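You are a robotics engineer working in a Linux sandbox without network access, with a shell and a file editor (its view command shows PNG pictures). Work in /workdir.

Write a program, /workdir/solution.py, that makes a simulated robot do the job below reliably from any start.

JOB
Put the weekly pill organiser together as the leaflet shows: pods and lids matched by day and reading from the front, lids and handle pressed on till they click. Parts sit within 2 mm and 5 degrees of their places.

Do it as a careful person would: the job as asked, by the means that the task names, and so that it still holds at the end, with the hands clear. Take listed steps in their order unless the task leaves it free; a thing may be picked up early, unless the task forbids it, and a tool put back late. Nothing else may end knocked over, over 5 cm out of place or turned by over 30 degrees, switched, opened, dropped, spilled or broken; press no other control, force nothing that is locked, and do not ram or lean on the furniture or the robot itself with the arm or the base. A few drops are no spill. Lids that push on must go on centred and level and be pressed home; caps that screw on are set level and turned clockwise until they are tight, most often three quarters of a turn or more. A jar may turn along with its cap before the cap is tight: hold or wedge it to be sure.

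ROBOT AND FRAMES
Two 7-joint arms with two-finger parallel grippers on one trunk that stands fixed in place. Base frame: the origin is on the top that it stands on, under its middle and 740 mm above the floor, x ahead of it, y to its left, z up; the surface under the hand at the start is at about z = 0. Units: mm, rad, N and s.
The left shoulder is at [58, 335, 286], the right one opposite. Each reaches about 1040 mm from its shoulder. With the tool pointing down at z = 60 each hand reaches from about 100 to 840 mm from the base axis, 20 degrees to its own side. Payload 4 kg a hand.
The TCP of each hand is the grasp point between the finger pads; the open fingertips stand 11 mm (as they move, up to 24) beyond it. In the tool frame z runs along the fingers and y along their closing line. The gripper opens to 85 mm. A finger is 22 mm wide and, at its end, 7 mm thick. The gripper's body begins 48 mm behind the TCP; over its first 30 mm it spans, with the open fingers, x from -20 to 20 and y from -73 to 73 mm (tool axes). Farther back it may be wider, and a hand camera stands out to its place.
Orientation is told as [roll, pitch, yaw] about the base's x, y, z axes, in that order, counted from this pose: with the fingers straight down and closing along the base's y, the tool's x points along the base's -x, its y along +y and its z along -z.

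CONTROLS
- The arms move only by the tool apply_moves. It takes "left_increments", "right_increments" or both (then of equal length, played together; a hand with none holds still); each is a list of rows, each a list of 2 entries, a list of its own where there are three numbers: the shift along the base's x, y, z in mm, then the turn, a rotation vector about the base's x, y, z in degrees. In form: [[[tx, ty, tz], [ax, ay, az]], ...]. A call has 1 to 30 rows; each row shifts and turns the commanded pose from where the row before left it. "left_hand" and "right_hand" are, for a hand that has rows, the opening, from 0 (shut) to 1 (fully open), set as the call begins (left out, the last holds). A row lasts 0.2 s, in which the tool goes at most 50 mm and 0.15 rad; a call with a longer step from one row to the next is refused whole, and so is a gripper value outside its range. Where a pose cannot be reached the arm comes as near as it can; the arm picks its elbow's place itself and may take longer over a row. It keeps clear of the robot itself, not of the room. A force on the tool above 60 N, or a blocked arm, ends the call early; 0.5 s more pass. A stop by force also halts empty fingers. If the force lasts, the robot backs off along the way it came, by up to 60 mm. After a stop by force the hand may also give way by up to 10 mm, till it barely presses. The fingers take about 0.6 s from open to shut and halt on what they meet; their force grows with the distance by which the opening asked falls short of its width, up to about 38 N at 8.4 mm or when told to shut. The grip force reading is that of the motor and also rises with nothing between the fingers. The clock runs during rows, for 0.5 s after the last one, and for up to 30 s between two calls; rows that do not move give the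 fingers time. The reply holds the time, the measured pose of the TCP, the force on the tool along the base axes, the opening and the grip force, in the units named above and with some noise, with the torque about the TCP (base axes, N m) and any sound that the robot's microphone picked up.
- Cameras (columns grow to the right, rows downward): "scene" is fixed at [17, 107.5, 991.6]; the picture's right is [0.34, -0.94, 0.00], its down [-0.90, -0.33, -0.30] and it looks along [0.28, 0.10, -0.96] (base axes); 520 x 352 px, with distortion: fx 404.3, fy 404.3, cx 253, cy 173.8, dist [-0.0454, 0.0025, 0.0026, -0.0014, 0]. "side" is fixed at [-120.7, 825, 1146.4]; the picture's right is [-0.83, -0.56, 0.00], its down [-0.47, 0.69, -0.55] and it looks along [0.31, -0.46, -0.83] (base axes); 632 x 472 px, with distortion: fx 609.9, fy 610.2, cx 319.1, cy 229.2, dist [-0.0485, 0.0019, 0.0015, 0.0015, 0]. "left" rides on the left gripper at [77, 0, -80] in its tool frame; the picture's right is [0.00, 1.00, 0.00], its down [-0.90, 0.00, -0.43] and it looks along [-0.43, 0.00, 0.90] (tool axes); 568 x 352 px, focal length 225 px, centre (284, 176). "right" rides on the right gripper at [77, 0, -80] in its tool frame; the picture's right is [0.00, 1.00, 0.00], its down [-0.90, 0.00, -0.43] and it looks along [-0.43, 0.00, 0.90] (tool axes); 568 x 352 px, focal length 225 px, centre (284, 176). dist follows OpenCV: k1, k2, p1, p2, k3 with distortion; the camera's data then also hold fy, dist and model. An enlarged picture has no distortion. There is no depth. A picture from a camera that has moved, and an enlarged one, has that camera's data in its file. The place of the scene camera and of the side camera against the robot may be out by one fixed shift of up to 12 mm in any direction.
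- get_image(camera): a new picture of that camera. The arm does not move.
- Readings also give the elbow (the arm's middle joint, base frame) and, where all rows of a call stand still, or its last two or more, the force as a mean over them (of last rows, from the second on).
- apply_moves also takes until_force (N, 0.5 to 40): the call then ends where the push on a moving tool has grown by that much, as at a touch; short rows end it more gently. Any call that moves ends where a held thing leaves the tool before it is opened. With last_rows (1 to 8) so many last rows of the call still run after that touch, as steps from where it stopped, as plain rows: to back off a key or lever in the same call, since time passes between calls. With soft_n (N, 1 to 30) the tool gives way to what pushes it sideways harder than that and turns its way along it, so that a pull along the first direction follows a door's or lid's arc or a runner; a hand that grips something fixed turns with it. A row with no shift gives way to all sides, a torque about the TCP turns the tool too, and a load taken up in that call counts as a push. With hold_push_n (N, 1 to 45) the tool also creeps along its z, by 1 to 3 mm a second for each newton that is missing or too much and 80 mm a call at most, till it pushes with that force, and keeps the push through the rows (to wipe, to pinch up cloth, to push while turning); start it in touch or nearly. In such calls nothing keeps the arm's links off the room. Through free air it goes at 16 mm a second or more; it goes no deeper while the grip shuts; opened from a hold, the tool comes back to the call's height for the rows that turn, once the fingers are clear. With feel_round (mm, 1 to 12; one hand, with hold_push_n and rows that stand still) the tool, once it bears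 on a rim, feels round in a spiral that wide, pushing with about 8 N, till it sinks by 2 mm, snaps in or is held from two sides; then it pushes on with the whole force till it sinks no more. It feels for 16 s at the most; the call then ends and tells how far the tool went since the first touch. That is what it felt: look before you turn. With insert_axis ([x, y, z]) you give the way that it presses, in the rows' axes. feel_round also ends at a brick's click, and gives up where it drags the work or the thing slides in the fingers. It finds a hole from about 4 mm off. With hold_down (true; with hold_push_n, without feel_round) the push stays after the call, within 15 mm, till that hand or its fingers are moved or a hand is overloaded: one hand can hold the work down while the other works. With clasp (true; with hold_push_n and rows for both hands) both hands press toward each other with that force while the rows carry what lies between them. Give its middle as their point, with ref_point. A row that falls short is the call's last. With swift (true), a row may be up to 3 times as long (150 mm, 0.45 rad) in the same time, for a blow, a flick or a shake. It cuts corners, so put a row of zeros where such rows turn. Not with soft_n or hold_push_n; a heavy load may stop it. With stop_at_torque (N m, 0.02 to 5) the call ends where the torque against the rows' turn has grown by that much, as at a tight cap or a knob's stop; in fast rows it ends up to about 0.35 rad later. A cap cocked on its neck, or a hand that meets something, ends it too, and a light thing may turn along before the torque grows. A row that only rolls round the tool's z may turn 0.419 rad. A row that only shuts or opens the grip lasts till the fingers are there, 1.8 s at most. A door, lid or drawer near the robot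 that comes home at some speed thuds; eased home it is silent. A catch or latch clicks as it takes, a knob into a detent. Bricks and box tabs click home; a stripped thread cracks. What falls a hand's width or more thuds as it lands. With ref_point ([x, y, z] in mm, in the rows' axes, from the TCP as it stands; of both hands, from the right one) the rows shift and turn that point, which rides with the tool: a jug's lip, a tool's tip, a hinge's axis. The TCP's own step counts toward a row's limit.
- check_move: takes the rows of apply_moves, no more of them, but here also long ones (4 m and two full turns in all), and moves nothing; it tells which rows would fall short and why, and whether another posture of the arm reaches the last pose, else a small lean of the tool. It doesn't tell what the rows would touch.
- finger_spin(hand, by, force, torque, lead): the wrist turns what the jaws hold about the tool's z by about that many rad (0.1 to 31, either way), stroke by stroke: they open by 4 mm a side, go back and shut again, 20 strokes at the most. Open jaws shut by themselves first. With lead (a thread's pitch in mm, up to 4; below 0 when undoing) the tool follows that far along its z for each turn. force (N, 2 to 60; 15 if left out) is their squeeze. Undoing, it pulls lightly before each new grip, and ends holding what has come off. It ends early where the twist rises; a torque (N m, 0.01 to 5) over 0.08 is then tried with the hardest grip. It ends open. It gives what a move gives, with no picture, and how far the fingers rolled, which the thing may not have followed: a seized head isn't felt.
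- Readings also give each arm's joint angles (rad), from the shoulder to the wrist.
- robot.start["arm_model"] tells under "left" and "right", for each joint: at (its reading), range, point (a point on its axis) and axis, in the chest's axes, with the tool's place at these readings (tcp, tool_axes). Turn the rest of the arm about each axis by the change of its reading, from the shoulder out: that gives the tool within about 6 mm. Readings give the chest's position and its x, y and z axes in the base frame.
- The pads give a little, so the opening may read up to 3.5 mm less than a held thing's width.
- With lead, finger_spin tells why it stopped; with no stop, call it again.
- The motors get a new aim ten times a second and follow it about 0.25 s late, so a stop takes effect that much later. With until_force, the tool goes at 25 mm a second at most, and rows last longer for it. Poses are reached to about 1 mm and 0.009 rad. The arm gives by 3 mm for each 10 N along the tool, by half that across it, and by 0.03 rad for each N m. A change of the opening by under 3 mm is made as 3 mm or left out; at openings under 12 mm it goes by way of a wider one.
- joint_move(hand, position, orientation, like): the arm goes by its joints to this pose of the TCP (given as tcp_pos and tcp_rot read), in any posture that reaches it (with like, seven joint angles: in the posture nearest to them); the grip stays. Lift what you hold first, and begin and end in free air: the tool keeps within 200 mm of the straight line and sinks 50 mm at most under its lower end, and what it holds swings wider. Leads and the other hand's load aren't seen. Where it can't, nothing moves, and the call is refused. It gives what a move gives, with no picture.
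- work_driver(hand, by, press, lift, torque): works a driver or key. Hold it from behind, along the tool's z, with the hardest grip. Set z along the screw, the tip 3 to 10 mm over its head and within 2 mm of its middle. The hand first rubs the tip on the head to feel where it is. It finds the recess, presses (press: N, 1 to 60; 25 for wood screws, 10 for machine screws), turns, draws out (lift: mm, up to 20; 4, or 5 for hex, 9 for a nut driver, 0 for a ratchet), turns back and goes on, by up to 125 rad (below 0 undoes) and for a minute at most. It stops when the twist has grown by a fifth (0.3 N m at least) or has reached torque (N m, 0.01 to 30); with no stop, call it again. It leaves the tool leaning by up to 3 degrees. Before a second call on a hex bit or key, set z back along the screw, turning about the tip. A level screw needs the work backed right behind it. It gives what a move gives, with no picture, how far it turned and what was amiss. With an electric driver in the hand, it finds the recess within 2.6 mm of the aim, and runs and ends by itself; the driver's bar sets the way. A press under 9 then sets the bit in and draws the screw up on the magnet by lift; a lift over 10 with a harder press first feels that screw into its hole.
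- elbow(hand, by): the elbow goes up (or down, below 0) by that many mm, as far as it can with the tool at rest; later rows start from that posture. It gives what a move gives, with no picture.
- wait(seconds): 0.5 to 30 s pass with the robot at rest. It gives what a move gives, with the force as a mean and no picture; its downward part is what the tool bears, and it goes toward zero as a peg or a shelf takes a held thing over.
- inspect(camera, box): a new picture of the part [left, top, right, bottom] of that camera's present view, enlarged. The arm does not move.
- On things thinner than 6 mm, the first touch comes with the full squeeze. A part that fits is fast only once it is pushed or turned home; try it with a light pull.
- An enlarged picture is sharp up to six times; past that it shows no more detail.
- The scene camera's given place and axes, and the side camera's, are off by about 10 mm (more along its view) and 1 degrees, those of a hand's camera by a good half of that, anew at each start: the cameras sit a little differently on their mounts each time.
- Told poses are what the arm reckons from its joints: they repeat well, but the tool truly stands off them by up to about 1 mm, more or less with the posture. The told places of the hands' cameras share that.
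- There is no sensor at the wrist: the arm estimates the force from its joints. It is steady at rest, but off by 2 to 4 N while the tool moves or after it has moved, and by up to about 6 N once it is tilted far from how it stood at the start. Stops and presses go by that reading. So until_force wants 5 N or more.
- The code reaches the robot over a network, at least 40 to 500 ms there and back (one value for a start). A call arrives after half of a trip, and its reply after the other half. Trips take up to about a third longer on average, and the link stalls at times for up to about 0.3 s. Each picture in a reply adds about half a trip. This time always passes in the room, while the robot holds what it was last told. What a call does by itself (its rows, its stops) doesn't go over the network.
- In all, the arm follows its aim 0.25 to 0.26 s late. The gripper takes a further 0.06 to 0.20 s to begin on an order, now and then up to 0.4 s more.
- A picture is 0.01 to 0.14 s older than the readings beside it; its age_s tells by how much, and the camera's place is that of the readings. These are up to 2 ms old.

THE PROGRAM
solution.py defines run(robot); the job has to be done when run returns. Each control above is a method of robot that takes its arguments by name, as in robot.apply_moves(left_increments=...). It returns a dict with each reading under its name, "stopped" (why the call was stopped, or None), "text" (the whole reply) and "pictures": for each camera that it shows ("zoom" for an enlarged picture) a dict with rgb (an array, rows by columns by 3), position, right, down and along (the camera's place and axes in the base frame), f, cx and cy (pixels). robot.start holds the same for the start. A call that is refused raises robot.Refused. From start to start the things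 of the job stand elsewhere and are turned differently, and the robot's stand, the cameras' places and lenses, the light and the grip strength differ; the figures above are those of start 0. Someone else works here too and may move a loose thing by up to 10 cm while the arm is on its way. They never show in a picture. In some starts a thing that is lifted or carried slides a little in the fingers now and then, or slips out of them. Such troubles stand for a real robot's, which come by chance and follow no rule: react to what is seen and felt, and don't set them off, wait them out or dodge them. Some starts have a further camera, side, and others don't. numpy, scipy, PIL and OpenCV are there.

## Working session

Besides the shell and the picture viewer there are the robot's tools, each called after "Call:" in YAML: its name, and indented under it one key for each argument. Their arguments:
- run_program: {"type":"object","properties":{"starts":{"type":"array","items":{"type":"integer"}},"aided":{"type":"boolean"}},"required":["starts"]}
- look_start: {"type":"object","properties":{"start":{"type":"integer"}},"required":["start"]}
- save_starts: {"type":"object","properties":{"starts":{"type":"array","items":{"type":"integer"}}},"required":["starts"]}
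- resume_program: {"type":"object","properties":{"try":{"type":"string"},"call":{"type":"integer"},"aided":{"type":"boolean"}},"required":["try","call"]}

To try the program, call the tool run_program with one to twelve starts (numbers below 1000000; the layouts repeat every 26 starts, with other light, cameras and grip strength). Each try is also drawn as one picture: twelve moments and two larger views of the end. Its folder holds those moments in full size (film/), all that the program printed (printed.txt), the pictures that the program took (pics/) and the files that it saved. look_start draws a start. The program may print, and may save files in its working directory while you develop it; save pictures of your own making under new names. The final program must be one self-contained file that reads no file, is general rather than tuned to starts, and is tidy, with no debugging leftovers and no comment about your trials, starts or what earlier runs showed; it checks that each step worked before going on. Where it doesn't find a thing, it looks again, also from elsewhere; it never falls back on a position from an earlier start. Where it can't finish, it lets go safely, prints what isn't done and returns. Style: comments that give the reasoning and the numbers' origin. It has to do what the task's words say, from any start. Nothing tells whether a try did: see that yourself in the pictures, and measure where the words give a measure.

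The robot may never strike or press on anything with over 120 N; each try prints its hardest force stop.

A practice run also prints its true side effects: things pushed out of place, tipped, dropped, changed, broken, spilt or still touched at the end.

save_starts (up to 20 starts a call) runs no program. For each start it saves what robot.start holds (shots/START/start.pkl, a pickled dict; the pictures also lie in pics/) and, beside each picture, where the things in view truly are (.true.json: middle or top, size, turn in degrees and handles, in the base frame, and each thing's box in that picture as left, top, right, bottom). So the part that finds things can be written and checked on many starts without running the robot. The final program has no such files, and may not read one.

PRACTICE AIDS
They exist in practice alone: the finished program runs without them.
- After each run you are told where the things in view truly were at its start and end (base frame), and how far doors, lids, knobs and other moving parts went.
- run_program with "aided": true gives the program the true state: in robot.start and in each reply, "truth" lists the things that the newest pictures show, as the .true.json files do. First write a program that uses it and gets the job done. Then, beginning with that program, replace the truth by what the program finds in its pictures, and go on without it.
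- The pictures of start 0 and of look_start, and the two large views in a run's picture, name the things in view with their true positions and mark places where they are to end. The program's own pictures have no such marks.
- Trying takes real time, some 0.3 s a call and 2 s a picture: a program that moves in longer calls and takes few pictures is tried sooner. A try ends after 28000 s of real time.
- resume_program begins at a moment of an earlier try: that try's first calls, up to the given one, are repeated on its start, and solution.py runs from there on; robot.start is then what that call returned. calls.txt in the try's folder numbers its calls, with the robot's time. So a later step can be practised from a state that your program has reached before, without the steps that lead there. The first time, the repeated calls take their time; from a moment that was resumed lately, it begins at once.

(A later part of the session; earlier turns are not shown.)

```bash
        finder = {"caddy": find_caddy, "handle": find_handle}.get(part.kind, find_coloured)
        return self.adopt(part, finder(part, views, self.things(part)))

    def adopt(self, part, places):
        """Settles on the best of a part's possible places, if any is good enough."""
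        # Of things that look alike, the one nearest to the work is the part.
        near = self.caddy.pose if part.local is None else part.pose
        places = cheapest((gap(pose, near)[0] / 1200 - agreement, pose)
                          for agreement, pose in places if agreement > SURE)
        if places:
            part.pose, part.in_doubt = places[0][1], False
            self.room.explain(part.distance)
        return bool(places)

    def track(self, part, views, sizes=STANDING):
        """Refines a part's pose if the pictures show it about there."""
        before = part.pose
        if part.carrier is None and part.lies_flat:
            part.pose = part.grounded(before)
        shaded = part.carrier is not None  # pads and neighbours spoil some of its edges
        if fit(part, views, self.things(), sizes) > SURE - 0.05 - 0.1 * shaded:
            return True
        part.pose = before
        return False

    def search(self, part):
        """Yields pictures from where the hand is, round a part's last place, then all over."""
        yield self.active.look()
        eyes = []
        for height in (200, 260, 260) * (part.local is not None):
            if arm := self.face_anew(np.r_[part.centre[:2], 50][None], height, eyes, part):
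                yield arm.look()
        yield from self.tour(SURVEY + FURTHER)

    def seek(self, part):
        """Finds a part anew. One that has been seen before may have fallen since."""
        views, tried = [], []
        for view in self.search(part):
            views = views[-3:] + [view]
            if part.local is None or part.kind == "caddy":
                found = self.find(part, [view])
            elif len(views) < 3:
                continue
            elif part.kind == "handle":
                found = self.adopt(part, [place for up in (Z, Y) for place
                                          in find_handle(part, views, self.things(part), up)])
            else:
                found = self.examine(part, views, tried)
            if found:
                return
        raise Trouble(f"the {part.name} is nowhere to be seen")

    def examine(self, part, views, tried):
        """Looks from all sides at the likeliest spot not yet tried for a pod or lid."""
        others = self.things(part)
        points = grid(*[np.arange(-304, 305, 8)] * 2, (8, 20, 34, 48)).reshape(-1, 3)
        nearness = 1 / (1 + (np.linalg.norm(points, axis=1) / 250) ** 2)
        points += part.centre * (1, 1, 0)
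        shares = stray_share(part, views, others, points) * (self.free_around(points, part) > 3)
        for spot in tried:
            shares[np.linalg.norm(points - spot, axis=1) < 40] = 0
        if shares.max() < 0.15 or len(tried) >= 4:
            return False
        tried.append(spot := points[(shares * nearness).argmax()])

        def aslant(view):
            return 0.6 < unit(view.eye - spot)[2] < 0.88

        eyes, close = [], []
        for _ in range(4):
            if arm := self.face_anew(spot[None] + 5 * Z, 130, eyes, part, aslant, 150):
                close.append(arm.look(spot + corners(box(45, 45, 20))))
        if len(close) < 2:
            return False
        points = spot + grid(*[np.arange(-24, 25, 4)] * 3).reshape(-1, 3)
        shares = stray_share(part, close, others, points) * (self.free_around(points, part) > 3)
        return self.adopt(part, [find_fallen(part, points[shares.argmax()], close, others)])

    def face_anew(self, points, height, eyes, part, wanted=lambda view: True, apart=90):
        """Takes either camera to a place apart from the eyes so far; returns its arm."""
        def good(view):
            sight = np.linspace(points.mean(0), view.eye, 12)[3:]
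            return (wanted(view) and all(np.linalg.norm(view.eye - eye) > apart for eye in eyes)
                    and self.room.distance(sight).min() > 10)

        for arm in list(self.arms):
            if self.face(arm, points, height, good, part):
                eyes.append(arm.view_from(arm.pose).eye)
                return arm
        return None

    def notice(self, view):
        """Notes the loose parts that a picture no longer shows in their places."""
        for part in self.things(self.caddy):
            if (part.carrier is None and gap(view.pose, part.pose)[0] < 400
                    and view.sees(part.surroundings(0), self.things(part)).sum() > 3
                    and self.room.distance(np.linspace(part.centre, view.eye, 20)).min() > 10
                    and not colour_matches(part, [view], self.things())):
                part.lose()

    def locate_caddy(self, view):
        """Measures the caddy afresh: it is loose, and each arm sees it a little elsewhere."""
        if not (self.track(self.caddy, [view]) or self.find(self.caddy, [view])):
            self.caddy.lose()
            raise Trouble("the caddy is no longer where it was")

    def read(self, part):
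        """Looks closely at a pod or lid and turns its pose so that the front is right."""
        def shows_print(view):
            toward = unit(apply(inverse(part.pose), view.eye))
            return abs(toward[1]) > 0.4 if part.kind == "pod" else toward[2] > 0.75

        eyes, misses = [], 0
        while len(eyes) < 5 and misses < 2:
            points = apply(part.pose, grid([-14, 0, 14], [-26, 26], [16]).reshape(-1, 3))
            if not (arm := self.face_anew(points, 170, eyes, part, shows_print)):
                break
            if part.carrier:
                self.locate_caddy(arm.look())
            view = arm.look(part.surroundings(12))
            if not self.track(part, [view]):
                misses += 1
            elif vote := front_vote(part, view, self.things()):
                part.pose = part.pose @ flat(0, 0, 0, np.pi * (vote < 0))
                part.was_read = True
                return True
        return False

    def take(self, arm, part, grip):
        """Grips a part, with a last look just before the fingers go down."""
        def give_up(why):
            part.lose()
            raise Trouble(why)

        self.engage(arm)
        planned, views = part.pose, []
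        way = way_in(planned @ grip.tool)
        hover = shifted(planned @ grip.tool, way * APPROACH)
        arm.set_opening(grip.width + FINGER_ROOM)
        if part.kind == "handle":  # neither of its ends shows from above its middle
            self.go_to_first(arm, (shifted(hover, s * planned[:3, 0]) for s in (90, -90, 60, -60)))
            views.append(arm.look())
        self.travel(arm, hover)
        views.append(arm.look())
        self.notice(views[-1])
        if part.in_doubt or not self.track(part, views) or gap(part.pose, planned)[0] > 8:
            give_up(f"the {part.name} is no longer where it was")
        if part.lies_flat:
            part.pose = part.grounded(part.pose)
        goal = part.pose @ grip.tool
        arm.follow([shifted(goal, way * (APPROACH if part.up[2] < 1 else BITE[part.kind] + 8))], step=12)
        if arm.lower(goal) > 2.5:
            give_up("the fingers met something on their way down")
        arm.set_opening(0)
        if abs(arm.opening - grip.width) > 4:
            give_up(f"the fingers shut to {arm.opening:.0f} mm on the {part.name}")
        part.hand_to(arm)
        arm.load, arm.span = part, arm.opening
        # The pads have centred and squared it.
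        ideal = inverse(grip.tool)
        part.local = shifted(ideal, (inverse(arm.pose) @ goal)[:3, 3] * (1, 0, 1))

    def measure_load(self, arm, view):
        """Fits the load's pose in the fingers; tells whether it could."""
        part, taken = arm.load, arm.load.pose
        if not self.track(part, [view], SLID):
            return False
        # One picture tells depth and pitch to 0.7 mm and 1 degree: less than the grip does.
        sunk, pitched = abs((part.pose - taken)[2, 3]), gap(taken, part.pose)[1]
        if sunk < (3 if part.kind == "handle" else 1.5) and pitched < 2.5 * DEG:
            part.pose = taken
            self.track(part, [view], GRIPPED)
        return True

    def release(self, arm, carrier):
        part, arm.load = arm.load, None
        part.hand_to(carrier)
        arm.set_opening(arm.opening + FINGER_ROOM)
        arm.back_off(-APPROACH * arm.aim[:3, 2])

    def set_down(self, arm, spot):
        """Puts the load on the table, which it finds by touch."""
        part = arm.load
        self.travel(arm, shifted(spot @ inverse(part.local), Z * APPROACH))
        measured = self.measure_load(arm, arm.look(part.surroundings(8)))
        goal = spot @ inverse(part.local)
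        arm.follow([shifted(goal, Z * (15 if measured else APPROACH))], step=12)
        left = arm.lower(shifted(goal, -2 * Z))
        self.release(arm, None)
        part.pose = part.grounded(part.pose)
        if left > 6 or not measured:
            part.lose()

    def line_up(self, arm):
        """Holds the load over its place, measures both and returns the tool's pose at the seat."""
        part = arm.load
        pod = self.parts[part.day] if part.kind == "lid" else None

        def goal():
            seat = self.caddy.pose @ part.seat
            if pod:  # it has a little play in its bay
                seat = flat(*pod.centre[:2], seat[2, 3], yaw_of(pod.pose))
            return seat @ inverse(part.local)

        for _ in range(4):
            expected = goal()
            aside = -20 * unit(expected[:3, 0] * (1, 1, 0)) * bool(pod)  # to uncover the pod
            self.travel(arm, shifted(expected, Z * APPROACH + aside))
            whole = close = arm.look()
            if part.day is not None:
                close = arm.look(np.concatenate([p.surroundings(6) for p in (part, pod) if p]))
            if not self.measure_load(arm, close):
                raise Trouble(f"the {part.name} has shifted in the fingers")
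            if pod and front_vote(part, close, self.things()) < 0:
                part.was_read = False
                raise Trouble(f"the {part.name} is held back to front")
            self.locate_caddy(whole)
            if pod:
                pod.local = pod.seat
                self.track(pod, [close], (1, 1, 0, 0, 0, 0.02))
            if gap(expected, goal())[0] < 5 and gap(expected, goal())[1] < 4 * DEG:
                return goal()
        raise Trouble(f"the {part.name} can't be lined up with its place")

    def insert(self, arm):
        """Lowers the load into its place and presses it home."""
        part, snaps = arm.load, arm.snaps

        def above():
            return arm.pose[2, 3] - goal[2, 3]

        def home():
            return above() < 3 if part.kind == "pod" else arm.snaps > snaps

        for _ in range(3):
            goal = self.line_up(arm)
            arm.follow([shifted(goal, Z * APPROACH)],
                       [shifted(goal, Z * (12 if part.kind == "lid" else 22))], step=12)
            arm.lower(shifted(goal, -3 * Z))
            print("   touch", part.name, round(above(), 2), (arm.pose - goal)[:2, 3].round(2))
            # A light push takes it off a chamfer; on the rim the hand has to feel round.
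            for feel in (False, True, False):
                if home():
                    break
                if feel:
                    arm.press(PRESS[part.kind], feel_round=3)
                else:
                    arm.press(PRESS[part.kind if above() < RIM[part.kind] else "pod"])
                print("   felt" if feel else "   pressed", round(above(), 2), arm.snaps - snaps, (arm.pose - goal)[:2, 3].round(2))
            if home():
                self.release(arm, self.caddy)
                return
            arm.back_off(Z * APPROACH, 20)
        raise Trouble(f"the {part.name} doesn't go in")

    def check_seated(self, part):
        """Looks whether a part that went home stays in its place and reads from the front."""
        part.local = part.seat
        if part.kind == "pod":
            seen = self.read(part)
        else:
            view = self.active.look()
            self.locate_caddy(view)
            seen = self.track(part, [view])
        distance, angle = gap(part.local, part.seat)
        print("   seated", part.name, (part.local - part.seat)[:3, 3].round(2), (rotvec_of(part.local) / DEG).round(1), "" if seen else "UNSEEN")
        if part.kind == "pod" and not (seen and distance < 3 and angle < 5 * DEG):
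            part.lose()
            raise Trouble(f"the {part.name} doesn't sit right")
        part.local = part.seat

    def next_plan(self, part):
        """The next carry that brings a part nearer to its seat."""
        planner = Planner(self, part)
        if not (part.lies_flat and part.up[2] == 1):
            plan = planner.to_table()
        elif part.day is not None and not (part.was_read or self.read(part)):
            part.lose()
            raise Trouble(f"the {part.name}'s print can't be read")
        elif not (plan := planner.to_seat()) and not planner.seat_is_open():
            plan = Planner(self, self.caddy).to_slide(
                lambda pose: self.free_around(apply(pose @ part.seat, [130 * Z]))[0])
        plan = plan or planner.to_clear()
        if not plan:
            raise Trouble(f"no grip on the {part.name} is free")
        return plan

    def advance(self, part):
        """Makes one carry for a part's sake."""
        for lost in [self.caddy] + self.parts:
            if lost.in_doubt:
                self.seek(lost)
        part, arm, grip, spot = self.next_plan(part)
        print(part.name, arm.name, grip.width, round(grip.cost), spot is not None and spot[:2, 3], arm.readings["t"])
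        self.take(arm, part, grip)
        if part is self.caddy:
            arm.follow([shifted(spot @ inverse(part.local), Z)], step=5)
            self.release(arm, None)
            return
        arm.back_off(way_in(arm.aim) * APPROACH, 20)
        if spot is not None:
            self.set_down(arm, spot)
        else:
            self.insert(arm)
            self.check_seated(part)

    def install(self, part):
        for _ in range(12):
            try:
                self.advance(part)
            except Trouble as trouble:
                print(f"{part.name}: {trouble}")
                for arm in list(self.arms):
                    self.let_go(arm)
                if "no grip" in str(trouble) or "nowhere" in str(trouble): break
            if part.carrier is self.caddy:
                return
        raise Trouble(f"the {part.name} could not be put in")

    def let_go(self, arm):
        """Leaves the hand empty and in free air, whatever went wrong."""
        with suppress(Trouble):
            if arm.load and arm.load is not self.caddy:
                if plan := Planner(self, arm.load).to_table():
                    self.set_down(arm, plan.spot)
        if part := arm.load:
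            arm.load = None
            part.lose()
        if part or arm.pose[2, 3] < 100:
            arm.set_opening(arm.opening + FINGER_ROOM)
            arm.back_off(Z * APPROACH)


def run(robot):
    job = Job(robot)
    try:
        job.survey()
        for part in job.parts:
            job.install(part)
    except Trouble as trouble:
        print("Not finished:", trouble)
    job.park(job.active)
''')
sub('debug.py','''_sv = Job.survey''','''_ff = find_fallen
_FF = []
def find_fallen(part, centre, views, things):
    a, T = _ff(part, centre, views, things)
    name = 'red orange yellow green blue purple pink'.split()[part.day] + (' day pod' if part.kind == 'pod' else ' pod lid')
    tr = [t for _, _, o in _LOG[-12:] if o for t in (o.get('truth') or []) if isinstance(t, dict) and t.get('name') == name]
    _FF.append(dict(kind=part.kind, day=part.day, centre=centre, views=[v.n for v in views], things=[(t.kind, t.day, t.pose) for t in things], pose=T, score=a, truth=tr[-1:]))
    print('   fallen', views[-1].n, part.name, round(a, 2), apply(T, part.middle).round(0), 'up', T[2, :3].round(2), [(t['centre'], t['tilt']) for t in tr[-1:]])
    return a, T
DROP = 0
_rng = np.random.default_rng()
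_travel = Job.travel
_N = {}
def _tv(self, arm, goal):
    p = arm.load
    if p and _rng.random() < DROP * (p.kind == 'handle' and 9 or 1) and not _N.get(p.name):
        _N[p.name] = 1
        for _ in range(20):
            g = shifted(goal, np.r_[_rng.normal(size=2) * _rng.choice([5, 20, 60]), _rng.uniform(0, 30)]) @ frame(rotation=turn(Y * _rng.normal() * .3 * (p.kind != 'handle') + Z * _rng.normal() * .3))
            if self.go_to_first(arm, [g]):
                arm.load = None; p.lose(); arm.set_opening(70); raise Trouble('DROPPED for practice')
    _travel(self, arm, goal)
Job.travel = _tv
_sv = Job.survey''','ev=_EV,','ev=_EV, ff=_FF,')
sub('brief.sh',"    if m and max(abs","    if m and 'UNSEEN' not in l and max(abs")
sub('build.sh','*) cat dev/lib.py dev/debug.py > solution.py;;','*) cat dev/lib.py dev/debug.py | sed "s/^DROP = 0/DROP = ${1:-0}/" > solution.py;;')
E
PYTHONPATH=. python3 /tmp/e.py; sed -i 's/surroundings(\(p\|me\),\([0-9]*\))/\1.surroundings(\2)/' rep.py held.py plot.py fails.py t10.py; ./build.sh 0.4; grep -n "grounded(\|surroundings(" lib.py | grep -v "\.grounded\|\.surroundings"; sed -i "s/if (p.kind,p.day)==(k,d): p.pose=T/if (p.kind,p.day)==(k,d): p.pose=T; p.in_doubt=False/" rep.py
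cat > /tmp/q.py <<'E'
import sys; sys.path.insert(0,'/workdir/dev')
from rep import *
r=Run('009_start15'); j=r.job(); j.engage=lambda a:None; p=j.parts[2]; p.was_read=True
t=time.time(); pl=j.next_plan(p); print(pl.part.name,pl.arm.name,pl.grip[1:],pl.spot[:2,3]-pl.part.pose[:2,3],time.time()-t)
r=Run('012_start1')
for i,up in ((3,X),(3,-Z),(3,Y),(8,-Z),(8,X),(14,Y)):
    j=r.job(); j.engage=lambda a:None; p=j.parts[i]; p.pose=p.grounded(p.pose@frame(rotation=levelling(up)))
    t=time.time(); pl=j.next_plan(p); print(pl.part.name,up,pl.arm.name,pl.grip[1:],pl.spot[:3,3],(pl.spot@pl.grip.tool)[2,2:],round(time.time()-t,1))
E
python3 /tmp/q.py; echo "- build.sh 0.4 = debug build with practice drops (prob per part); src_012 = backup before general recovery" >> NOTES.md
```

```text
246:    def grounded(self, pose):
252:    def surroundings(self, margin):
caddy left (np.float64(72.0), np.float64(6.0), array([0., 0., 1.])) [45.  0.] 1.3945708274841309
THU pod [1. 0. 0.] right (np.float64(50.0), 0, array([0., 0., 1.])) [315.  60.   0.] [-0.71 24.63] 1.1
THU pod [-0. -0. -1.] right (np.float64(50.0), np.float64(500.0), array([-0.,  0., -1.])) [315.  60.  28.] [-1. 37.] 1.1
THU pod [0. 1. 0.] left (np.float64(32.0), 0, array([-0., -0.,  1.])) [315.  60.   0.] [-0.71 25.9 ] 1.2
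TUE lid [-0. -0. -1.] right (np.float64(50.0), 0, array([ 1.,  0., -0.])) [ 345. -195.   16.] [-0.71 24.63] 1.3
TUE lid [1. 0. 0.] right (np.float64(50.0), 0, array([0., 0., 1.])) [ 345. -195.    0.] [-0.71 29.63] 1.4
handle [0. 1. 0.] right (np.float64(8.0), np.float64(500.0), array([0., 1., 0.])) [405.  15.  10.] [-1. 28.] 1.4
```

```bash
cd /workdir; wc -l dev/src/*; cat dev/build.sh; cat dev/debug.py
```

```text
  136 dev/src/10_base.py
  164 dev/src/20_parts.py
  575 dev/src/30_vision.py
   77 dev/src/40_room.py
  225 dev/src/50_arm.py
  141 dev/src/60_bench.py
  181 dev/src/65_plan.py
  418 dev/src/70_job.py
 1917 total
#!/bin/bash
# lib: only dev/lib.py; final: clean solution; default: with debug hooks
cd /workdir; cat dev/src/*.py > dev/lib.py; python3 -c "import ast;ast.parse(open('dev/lib.py').read())" || exit 1
case "$1" in lib) ;; final) cp dev/lib.py solution.py;; *) cat dev/lib.py dev/debug.py | sed "s/^DROP = 0/DROP = ${1:-0}/" > solution.py;; esac


# ---- practice only
import pickle as _pk, traceback as _tb, time as _time
_run = run
_LOG = []
class _Rec:
    def __init__(s, r): s.r = r; s.start = r.start; s.Refused = r.Refused; s.n = 0
    def __getattr__(s, k):
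        f = getattr(s.r, k)
        def g(**a):
            s.n += 1
            try: o = f(**a)
            except s.Refused as e:
                print('REFUSED', s.n, k, e); _LOG.append((k, a, None)); raise
            q = dict(o); q['pictures'] = {c: {x: y for x, y in p.items() if x != 'rgb'} for c, p in (o.get('pictures') or {}).items()}
            _LOG.append((k, a, q))
            for l in o['text'].split('\n'):
                if (l.startswith('heard') and 'snap' not in l) or (k == 'apply_moves' and ('out of reach' in l or (l.startswith('stopped') and 'as was asked' not in l and 'it sank and' not in l))): print('  !', s.n, l[:200])
            return o
        return g
_EV = []
_fit = fit
_SC = [0]
def fit(*a, **k):
    _SC[0] = _fit(*a, **k); return _SC[0]
_track = Job.track
def _tr(self, part, views, sizes=STANDING, *a, **k):
    b = part.pose
    snap = [(t.kind, t.day, t.pose) for t in self.things()]
    ok = _track(self, part, views, sizes, *a, **k)
    d = inverse(b @ frame(part.middle)) @ part.pose @ frame(part.middle)
    _EV.append(dict(n=self.robot.n, kind=part.kind, day=part.day, sizes=sizes, ok=ok, score=_SC[0], before=b, after=part.pose, things=snap,
                    views=[(v.n, v.camera.error, v.camera.white, v.fingers) for v in views]))
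    if (sizes is SLID and (abs(d[:3, 3]).max() > 1.2 or abs(rotvec_of(d)).max() > 2.5 * DEG)) or not ok: print('   track', self.robot.n, part.name, 'SLID' * (sizes is SLID), ok, round(_SC[0], 2), d[:3, 3].round(2), (rotvec_of(d) / DEG).round(2))
    return ok
Job.track = _tr
_look = Arm.look
def _lk(self, *a, **k):
    v = _look(self, *a, **k); v.n = self.robot.n; return v
Arm.look = _lk
_ff = find_fallen
_FF = []
def find_fallen(part, centre, views, things):
    a, T = _ff(part, centre, views, things)
    name = 'red orange yellow green blue purple pink'.split()[part.day] + (' day pod' if part.kind == 'pod' else ' pod lid')
    tr = [t for _, _, o in _LOG[-12:] if o for t in (o.get('truth') or []) if isinstance(t, dict) and t.get('name') == name]
    _FF.append(dict(kind=part.kind, day=part.day, centre=centre, views=[v.n for v in views], things=[(t.kind, t.day, t.pose) for t in things], pose=T, score=a, truth=tr[-1:]))
    print('   fallen', views[-1].n, part.name, round(a, 2), apply(T, part.middle).round(0), 'up', T[2, :3].round(2), [(t['centre'], t['tilt']) for t in tr[-1:]])
    return a, T
DROP = 0
_rng = np.random.default_rng()
_travel = Job.travel
_N = {}
def _tv(self, arm, goal):
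    p = arm.load
    if p and _rng.random() < DROP * (p.kind == 'handle' and 9 or 1) and not _N.get(p.name):
        _N[p.name] = 1
        for _ in range(20):
            g = shifted(goal, np.r_[_rng.normal(size=2) * _rng.choice([5, 20, 60]), _rng.uniform(0, 30)]) @ frame(rotation=turn(Y * _rng.normal() * .3 * (p.kind != 'handle') + Z * _rng.normal() * .3))
            if self.go_to_first(arm, [g]):
                arm.load = None; p.lose(); arm.set_opening(70); raise Trouble('DROPPED for practice')
    _travel(self, arm, goal)
Job.travel = _tv
_sv = Job.survey
_X = {}
def _s(self):
    _sv(self)
    _X.update(taken=np.packbits(self.room.taken), poses=[(t.kind, t.day, t.pose) for t in self.things()], cams={a.name: (a.camera.error, a.camera.white, a.camera.table) for a in self.arms})
    print('survey', self.robot.n, self.arms[0].readings['t'], 'missing', [p.name for p in self.parts if p.local is None])
Job.survey = _s
def run(robot):
    r = _Rec(robot); t = _time.process_time()
    try: _run(r)
    except Exception: print(_tb.format_exc())
    import collections
    print('END', dict(collections.Counter(k for k, _, _ in _LOG)), 'cpu', round(_time.process_time() - t))
    st = dict(robot.start); st['pictures'] = {c: {x: y for x, y in p.items() if x != 'rgb'} for c, p in st['pictures'].items()}
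    _pk.dump(dict(start=st, log=_LOG, ev=_EV, ff=_FF, **_X), open('log.pkl', 'wb'))
    print('\n' * 2500)
```

```bash
cd /workdir; cat dev/src/10_base.py dev/src/20_parts.py
```

```text
"""Puts the weekly pill organiser together: pods, then lids, then the handle.

The hand cameras survey the table and are calibrated on the caddy. Each part is
found by its colour and shape, its front is read from its print, and its pose is
fitted to its edges. Just before it goes in, the part and its place are measured
in one picture, so that what is left of the camera's and the arm's errors
cancels. Depth, the click and a last picture tell whether it is home.

Units are mm, rad and N. A pose is a 4 x 4 matrix in the base frame.
"""
import itertools
import re
from collections import namedtuple
from contextlib import suppress
from functools import cached_property, lru_cache

import cv2
import numpy as np
from scipy import ndimage
from scipy.spatial.transform import Rotation

DEG = np.pi / 180
X, Y, Z = np.eye(3)


class Trouble(Exception):
    """A step did not work; the message says what was seen or felt."""


# ------------------------------------------------------------------ geometry

def unit(v):
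    return v / np.maximum(np.linalg.norm(v, axis=-1, keepdims=True), 1e-9)


def wrap(angle):
    return (angle + np.pi) % (2 * np.pi) - np.pi


def turn(rotvec):
    return cv2.Rodrigues(np.array(rotvec, float))[0]


def rotvec_of(matrix):
    return Rotation.from_matrix(matrix[:3, :3]).as_rotvec()


def frame(position=(0, 0, 0), rotation=np.eye(3)):
    pose = np.eye(4)
    pose[:3, :3], pose[:3, 3] = rotation, position
    return pose


def flat(x, y, z=0.0, yaw=0.0):
    return frame((x, y, z), turn(yaw * Z))


def inverse(pose):
    return frame(-pose[:3, :3].T @ pose[:3, 3], pose[:3, :3].T)


def apply(pose, points):
    return np.asarray(points) @ pose[:3, :3].T + pose[:3, 3]


def shifted(pose, by):
    return frame(pose[:3, 3] + by, pose[:3, :3])


def yaw_of(pose):
    return np.arctan2(pose[1, 0], pose[0, 0])


def nearest_axis(v):
    return np.sign(v) * (np.arange(3) == np.abs(v).argmax())


def levelling(up):
    """The least rotation that takes a direction straight up."""
    axis = np.cross(up, Z)
    return turn(unit(axis if axis.any() else Y) * np.arctan2(np.linalg.norm(axis), up[2]))


def gap(a, b):
    """The distance and the angle between two poses."""
    return np.linalg.norm(a[:3, 3] - b[:3, 3]), np.linalg.norm(rotvec_of(inverse(a) @ b))


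def cheapest(options):
    """The options that aren't ruled out, by their cost, which comes first in each."""
    return sorted((option for option in options if option[0] < np.inf), key=lambda o: o[0])


def grid(*axes):
    """All combinations of the axes' values, with the coordinates last."""
    return np.stack(np.meshgrid(*axes, indexing="ij"), -1).astype(float)


def box(x, y, z):
    """A box as its low and high corner; a single number is a half width."""
    return np.array([(-s, s) if np.isscalar(s) else sorted(s) for s in (x, y, z)], float).T


def corners(block):
    return grid(*block.T).reshape(-1, 3)


def box_distance(block, points):
    """Distance of points from a box, negative inside it."""
    out = np.maximum(block[0] - points, points - block[1])
    return np.linalg.norm(np.maximum(out, 0), axis=-1) + np.minimum(out.max(-1), 0)


def skin(blocks, spacing):
    """Points all over the faces of boxes."""
    points = []
    for block in blocks:
        counts = np.ceil(np.ptp(block, axis=0) / spacing).astype(int) + 1
        cloud = grid(*map(np.linspace, block[0], block[1], counts)).reshape(-1, 3)
        points.append(cloud[box_distance(block, cloud) > -0.01])
    return np.concatenate(points)


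def first_hit(pose, blocks, eye, points, grow=0.0):
    """Where the rays from the eye meet the boxes: 1 at the point, inf if never."""
    back = inverse(pose)
    start = apply(back, eye)
    rays = apply(back, points) - start
    rays[rays == 0] = 1e-9
    nearest = np.full(len(rays), np.inf)
    for low, high in blocks:
        a, b = (low - grow - start) / rays, (high + grow - start) / rays
        enter, leave = np.minimum(a, b).max(1), np.maximum(a, b).min(1)
        nearest = np.where((enter < leave) & (leave > 0), np.minimum(nearest, enter), nearest)
    return nearest

# -------------------------------------------------------------------- shapes

DAYS = ("MON", "TUE", "WED", "THU", "FRI", "SAT", "SUN")
# The leaflet's day colours, red to pink: hue, and the least saturation left under glare.
HUES = np.array([0, 25, 53, 125, 215, 264, 339]) * DEG
HUE_SPREAD = np.array([11, 13, 15, 22, 20, 24, 11]) * DEG
PALEST = np.array([0.14, 0.18, 0.13, 0.12, 0.12, 0.08, 0.055])
HANDLE_GREY = -0.019 - 0.017j  # a little bluer than the caddy's white

# The parts as boxes, from the middle of the underside. Their front faces -y.
SHAPES = {
    "caddy": [box(148, 36, (0, 17))],
    "pod": [box(16, 25, (0, 28))],
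    "lid": [box(16, 25, (5, 13)), box(13, 22, (0, 5))],
    "handle": [box(142, 10, (56, 64)), box((134, 142), 10, (0, 56)),
               box((-142, -134), 10, (0, 56))],
}
EDGE_RADIUS = {"caddy": 1, "pod": 1, "lid": 1, "handle": 3}
BAY_PITCH, BAY_Y = 36, 6
SEAT_HEIGHT = {"pod": 5, "lid": 28, "handle": 5}  # of the underside, in the caddy
LABELS = [box(15.9, (-33.2, -21.55), (17, 17)) + X * BAY_PITCH * (day - 3) for day in range(7)]
POD_MOUTH = box(13.7, 22.7, (27.5, 27.5))

# The robot's own fixed parts: the arms' columns; the camera stand's foot, post, plate and pole.
TRUNK = [box((14, 106), (284, 376), (0, 340)), box((14, 106), (-376, -284), (0, 340)),
         box(47, 47, (0, 35)), box(25, 25, (35, 85)), box(80, 25, (85, 115)),
         box((-110, 20), 25, (115, 400))]


def tip_reach(opening):
    """How far the fingertips stand beyond the TCP: they swing forward as they shut."""
    return np.interp(opening, [20, 50, 62, 85], [24, 21, 19, 13.5])


def finger_boxes(opening):
    """The two pads, pad holders and links, and the linkage behind them, in the tool's frame."""
    half, tip = opening / 2, tip_reach(opening)
    return [box(width, (side * half, side * (half + thick)), (tip - back, tip - front))
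            for width, thick, back, front in ((11, 7.5, 7, 0), (11, 14, 36, 7), (18, 27, 70, 36))
            for side in (1, -1)] + [box(20, 64 + opening / 9, (-100, -48))]


WRIST = box(46, 46, (-300, -72))  # round, and the gripper's body with it
HAND_CAMERA = box((55, 102), 24, (-120, -72))


@lru_cache
def edges_of(kind):
    """Points along a shape's edges, each with the normals of the two faces that meet there."""
    rows = []
    for block in SHAPES[kind]:
        middle, half = block.mean(0), np.ptp(block, axis=0) / 2
        for along, a, b in ((X, Y, Z), (Y, X, Z), (Z, X, Y)):
            reach = half @ along - 2.5
            steps = np.linspace(-reach, reach, min(int(reach / (3 if along[2] else 1.3)), 48))
            rows += [(middle + half * (first + second) + s * along, first, second)
                     for first in (a, -a) for second in (b, -b) for s in steps]
    return np.array(rows).transpose(1, 0, 2)


@lru_cache
def marks_of(kind):
    """Points round the darker patches on a shape's top, with the direction into the patch."""
    rows = []
    for patch in {"caddy": LABELS, "pod": [POD_MOUTH]}.get(kind, []):
        middle, half = patch.mean(0), np.ptp(patch, axis=0) / 2
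        for along, out in ((X, Y), (X, -Y), (Y, X), (Y, -X)):
            rows += [(middle + half * (out + s * along), -out) for s in np.linspace(-0.7, 0.7, 7)]
    return np.reshape(rows, (-1, 2, 3)).transpose(1, 0, 2)


class Part:
    """A part of the organiser. Its pose rides with its carrier: a hand, the caddy or none."""

    def __init__(self, kind, day=None):
        self.kind, self.day = kind, day
        self.name = kind if day is None else f"{DAYS[day]} {kind}"
        self.boxes = SHAPES[kind]
        self.bounds = np.array([np.min(self.boxes, (0, 1)), np.max(self.boxes, (0, 1))])
        self.middle = self.bounds.mean(0)
        self.seat = flat(0 if day is None else BAY_PITCH * (day - 3), BAY_Y,
                         SEAT_HEIGHT.get(kind, 0))
        self.carrier = None
        self.local = None
        self.in_doubt = True
        self.was_read = False

    @property
    def pose(self):
        return self.carrier.pose @ self.local if self.carrier else self.local

    @pose.setter
    def pose(self, pose):
        self.local = inverse(self.carrier.pose) @ pose if self.carrier else pose

    @property
    def centre(self):
        return apply(self.pose, self.middle)

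    @property
    def up(self):
        """Its own axis that points most nearly up."""
        return nearest_axis(self.pose[2, :3])

    @property
    def lies_flat(self):
        distance, angle = gap(self.pose, self.grounded(self.pose))
        return distance < 3 and angle < 1 * DEG

    def grounded(self, pose):
        """The nearest pose in which it lies flat on the table."""
        rotation = levelling(pose[:3, :3] @ nearest_axis(pose[2, :3])) @ pose[:3, :3]
        pose = frame(apply(pose, self.middle) - rotation @ self.middle, rotation)
        return shifted(pose, -Z * apply(pose, corners(self.bounds))[:, 2].min())

    def surroundings(self, margin):
        """The corners of a box that holds it with a margin."""
        return apply(self.pose, corners(self.bounds + [[-margin], [margin]]))

    def lose(self):
        self.hand_to(None)
        self.in_doubt, self.was_read = True, False

    def hand_to(self, carrier):
        pose = self.pose
        self.carrier = carrier
        self.pose = pose

    def distance(self, points):
        local = apply(inverse(self.pose), points)
        return np.min([box_distance(block, local) for block in self.boxes], 0)

    def outline(self, eye):
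        """The sharp edges seen from the eye, in the part's frame.

        Gives points, tangents, outward normals and whether the edge is a ridge: a step
        from the lit top to a darker face of the part itself.
        """
        pose = self.pose
        eye, up = apply(inverse(pose), eye), pose[2, :3]
        points, first, second = edges_of(self.kind)
        rays, corner, tangents = eye - points, first + second, np.cross(first, second)
        faces = ((rays * first).sum(1) > 0).astype(int) + ((rays * second).sum(1) > 0)
        ridge = (faces == 2) & (corner @ up > 0.7) & (self.kind != "lid")
        outward = unit(np.cross(tangents, rays))
        side = corner - (corner @ up)[:, None] * up
        outward = np.where(ridge[:, None], unit(side + 0.3 * up),
                           outward * np.sign((outward * corner).sum(1))[:, None])
        points = points + EDGE_RADIUS[self.kind] * (outward - corner)
        outward[ridge] = side[ridge]
        # A wall fades into its own shadow where it stands on something.
        heights = apply(pose, points)[:, 2]
        shown = ((faces == 1) | ridge) & (heights > 3)
        if self.kind == "handle":  # its sides are too dark to have a colour
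            shown &= corner @ up > 0.7
        shown &= first_hit(np.eye(4), self.boxes, eye, points + 0.6 * corner) > 1
        rows = [points[shown], tangents[shown], outward[shown], ridge[shown]]
        if up[2] > 0.7:
            points, inward = marks_of(self.kind)
            marks = points, np.cross(inward, Z), inward, np.ones(len(points), bool)
            rows = [np.concatenate(pair) for pair in zip(rows, marks)]
        return rows
```

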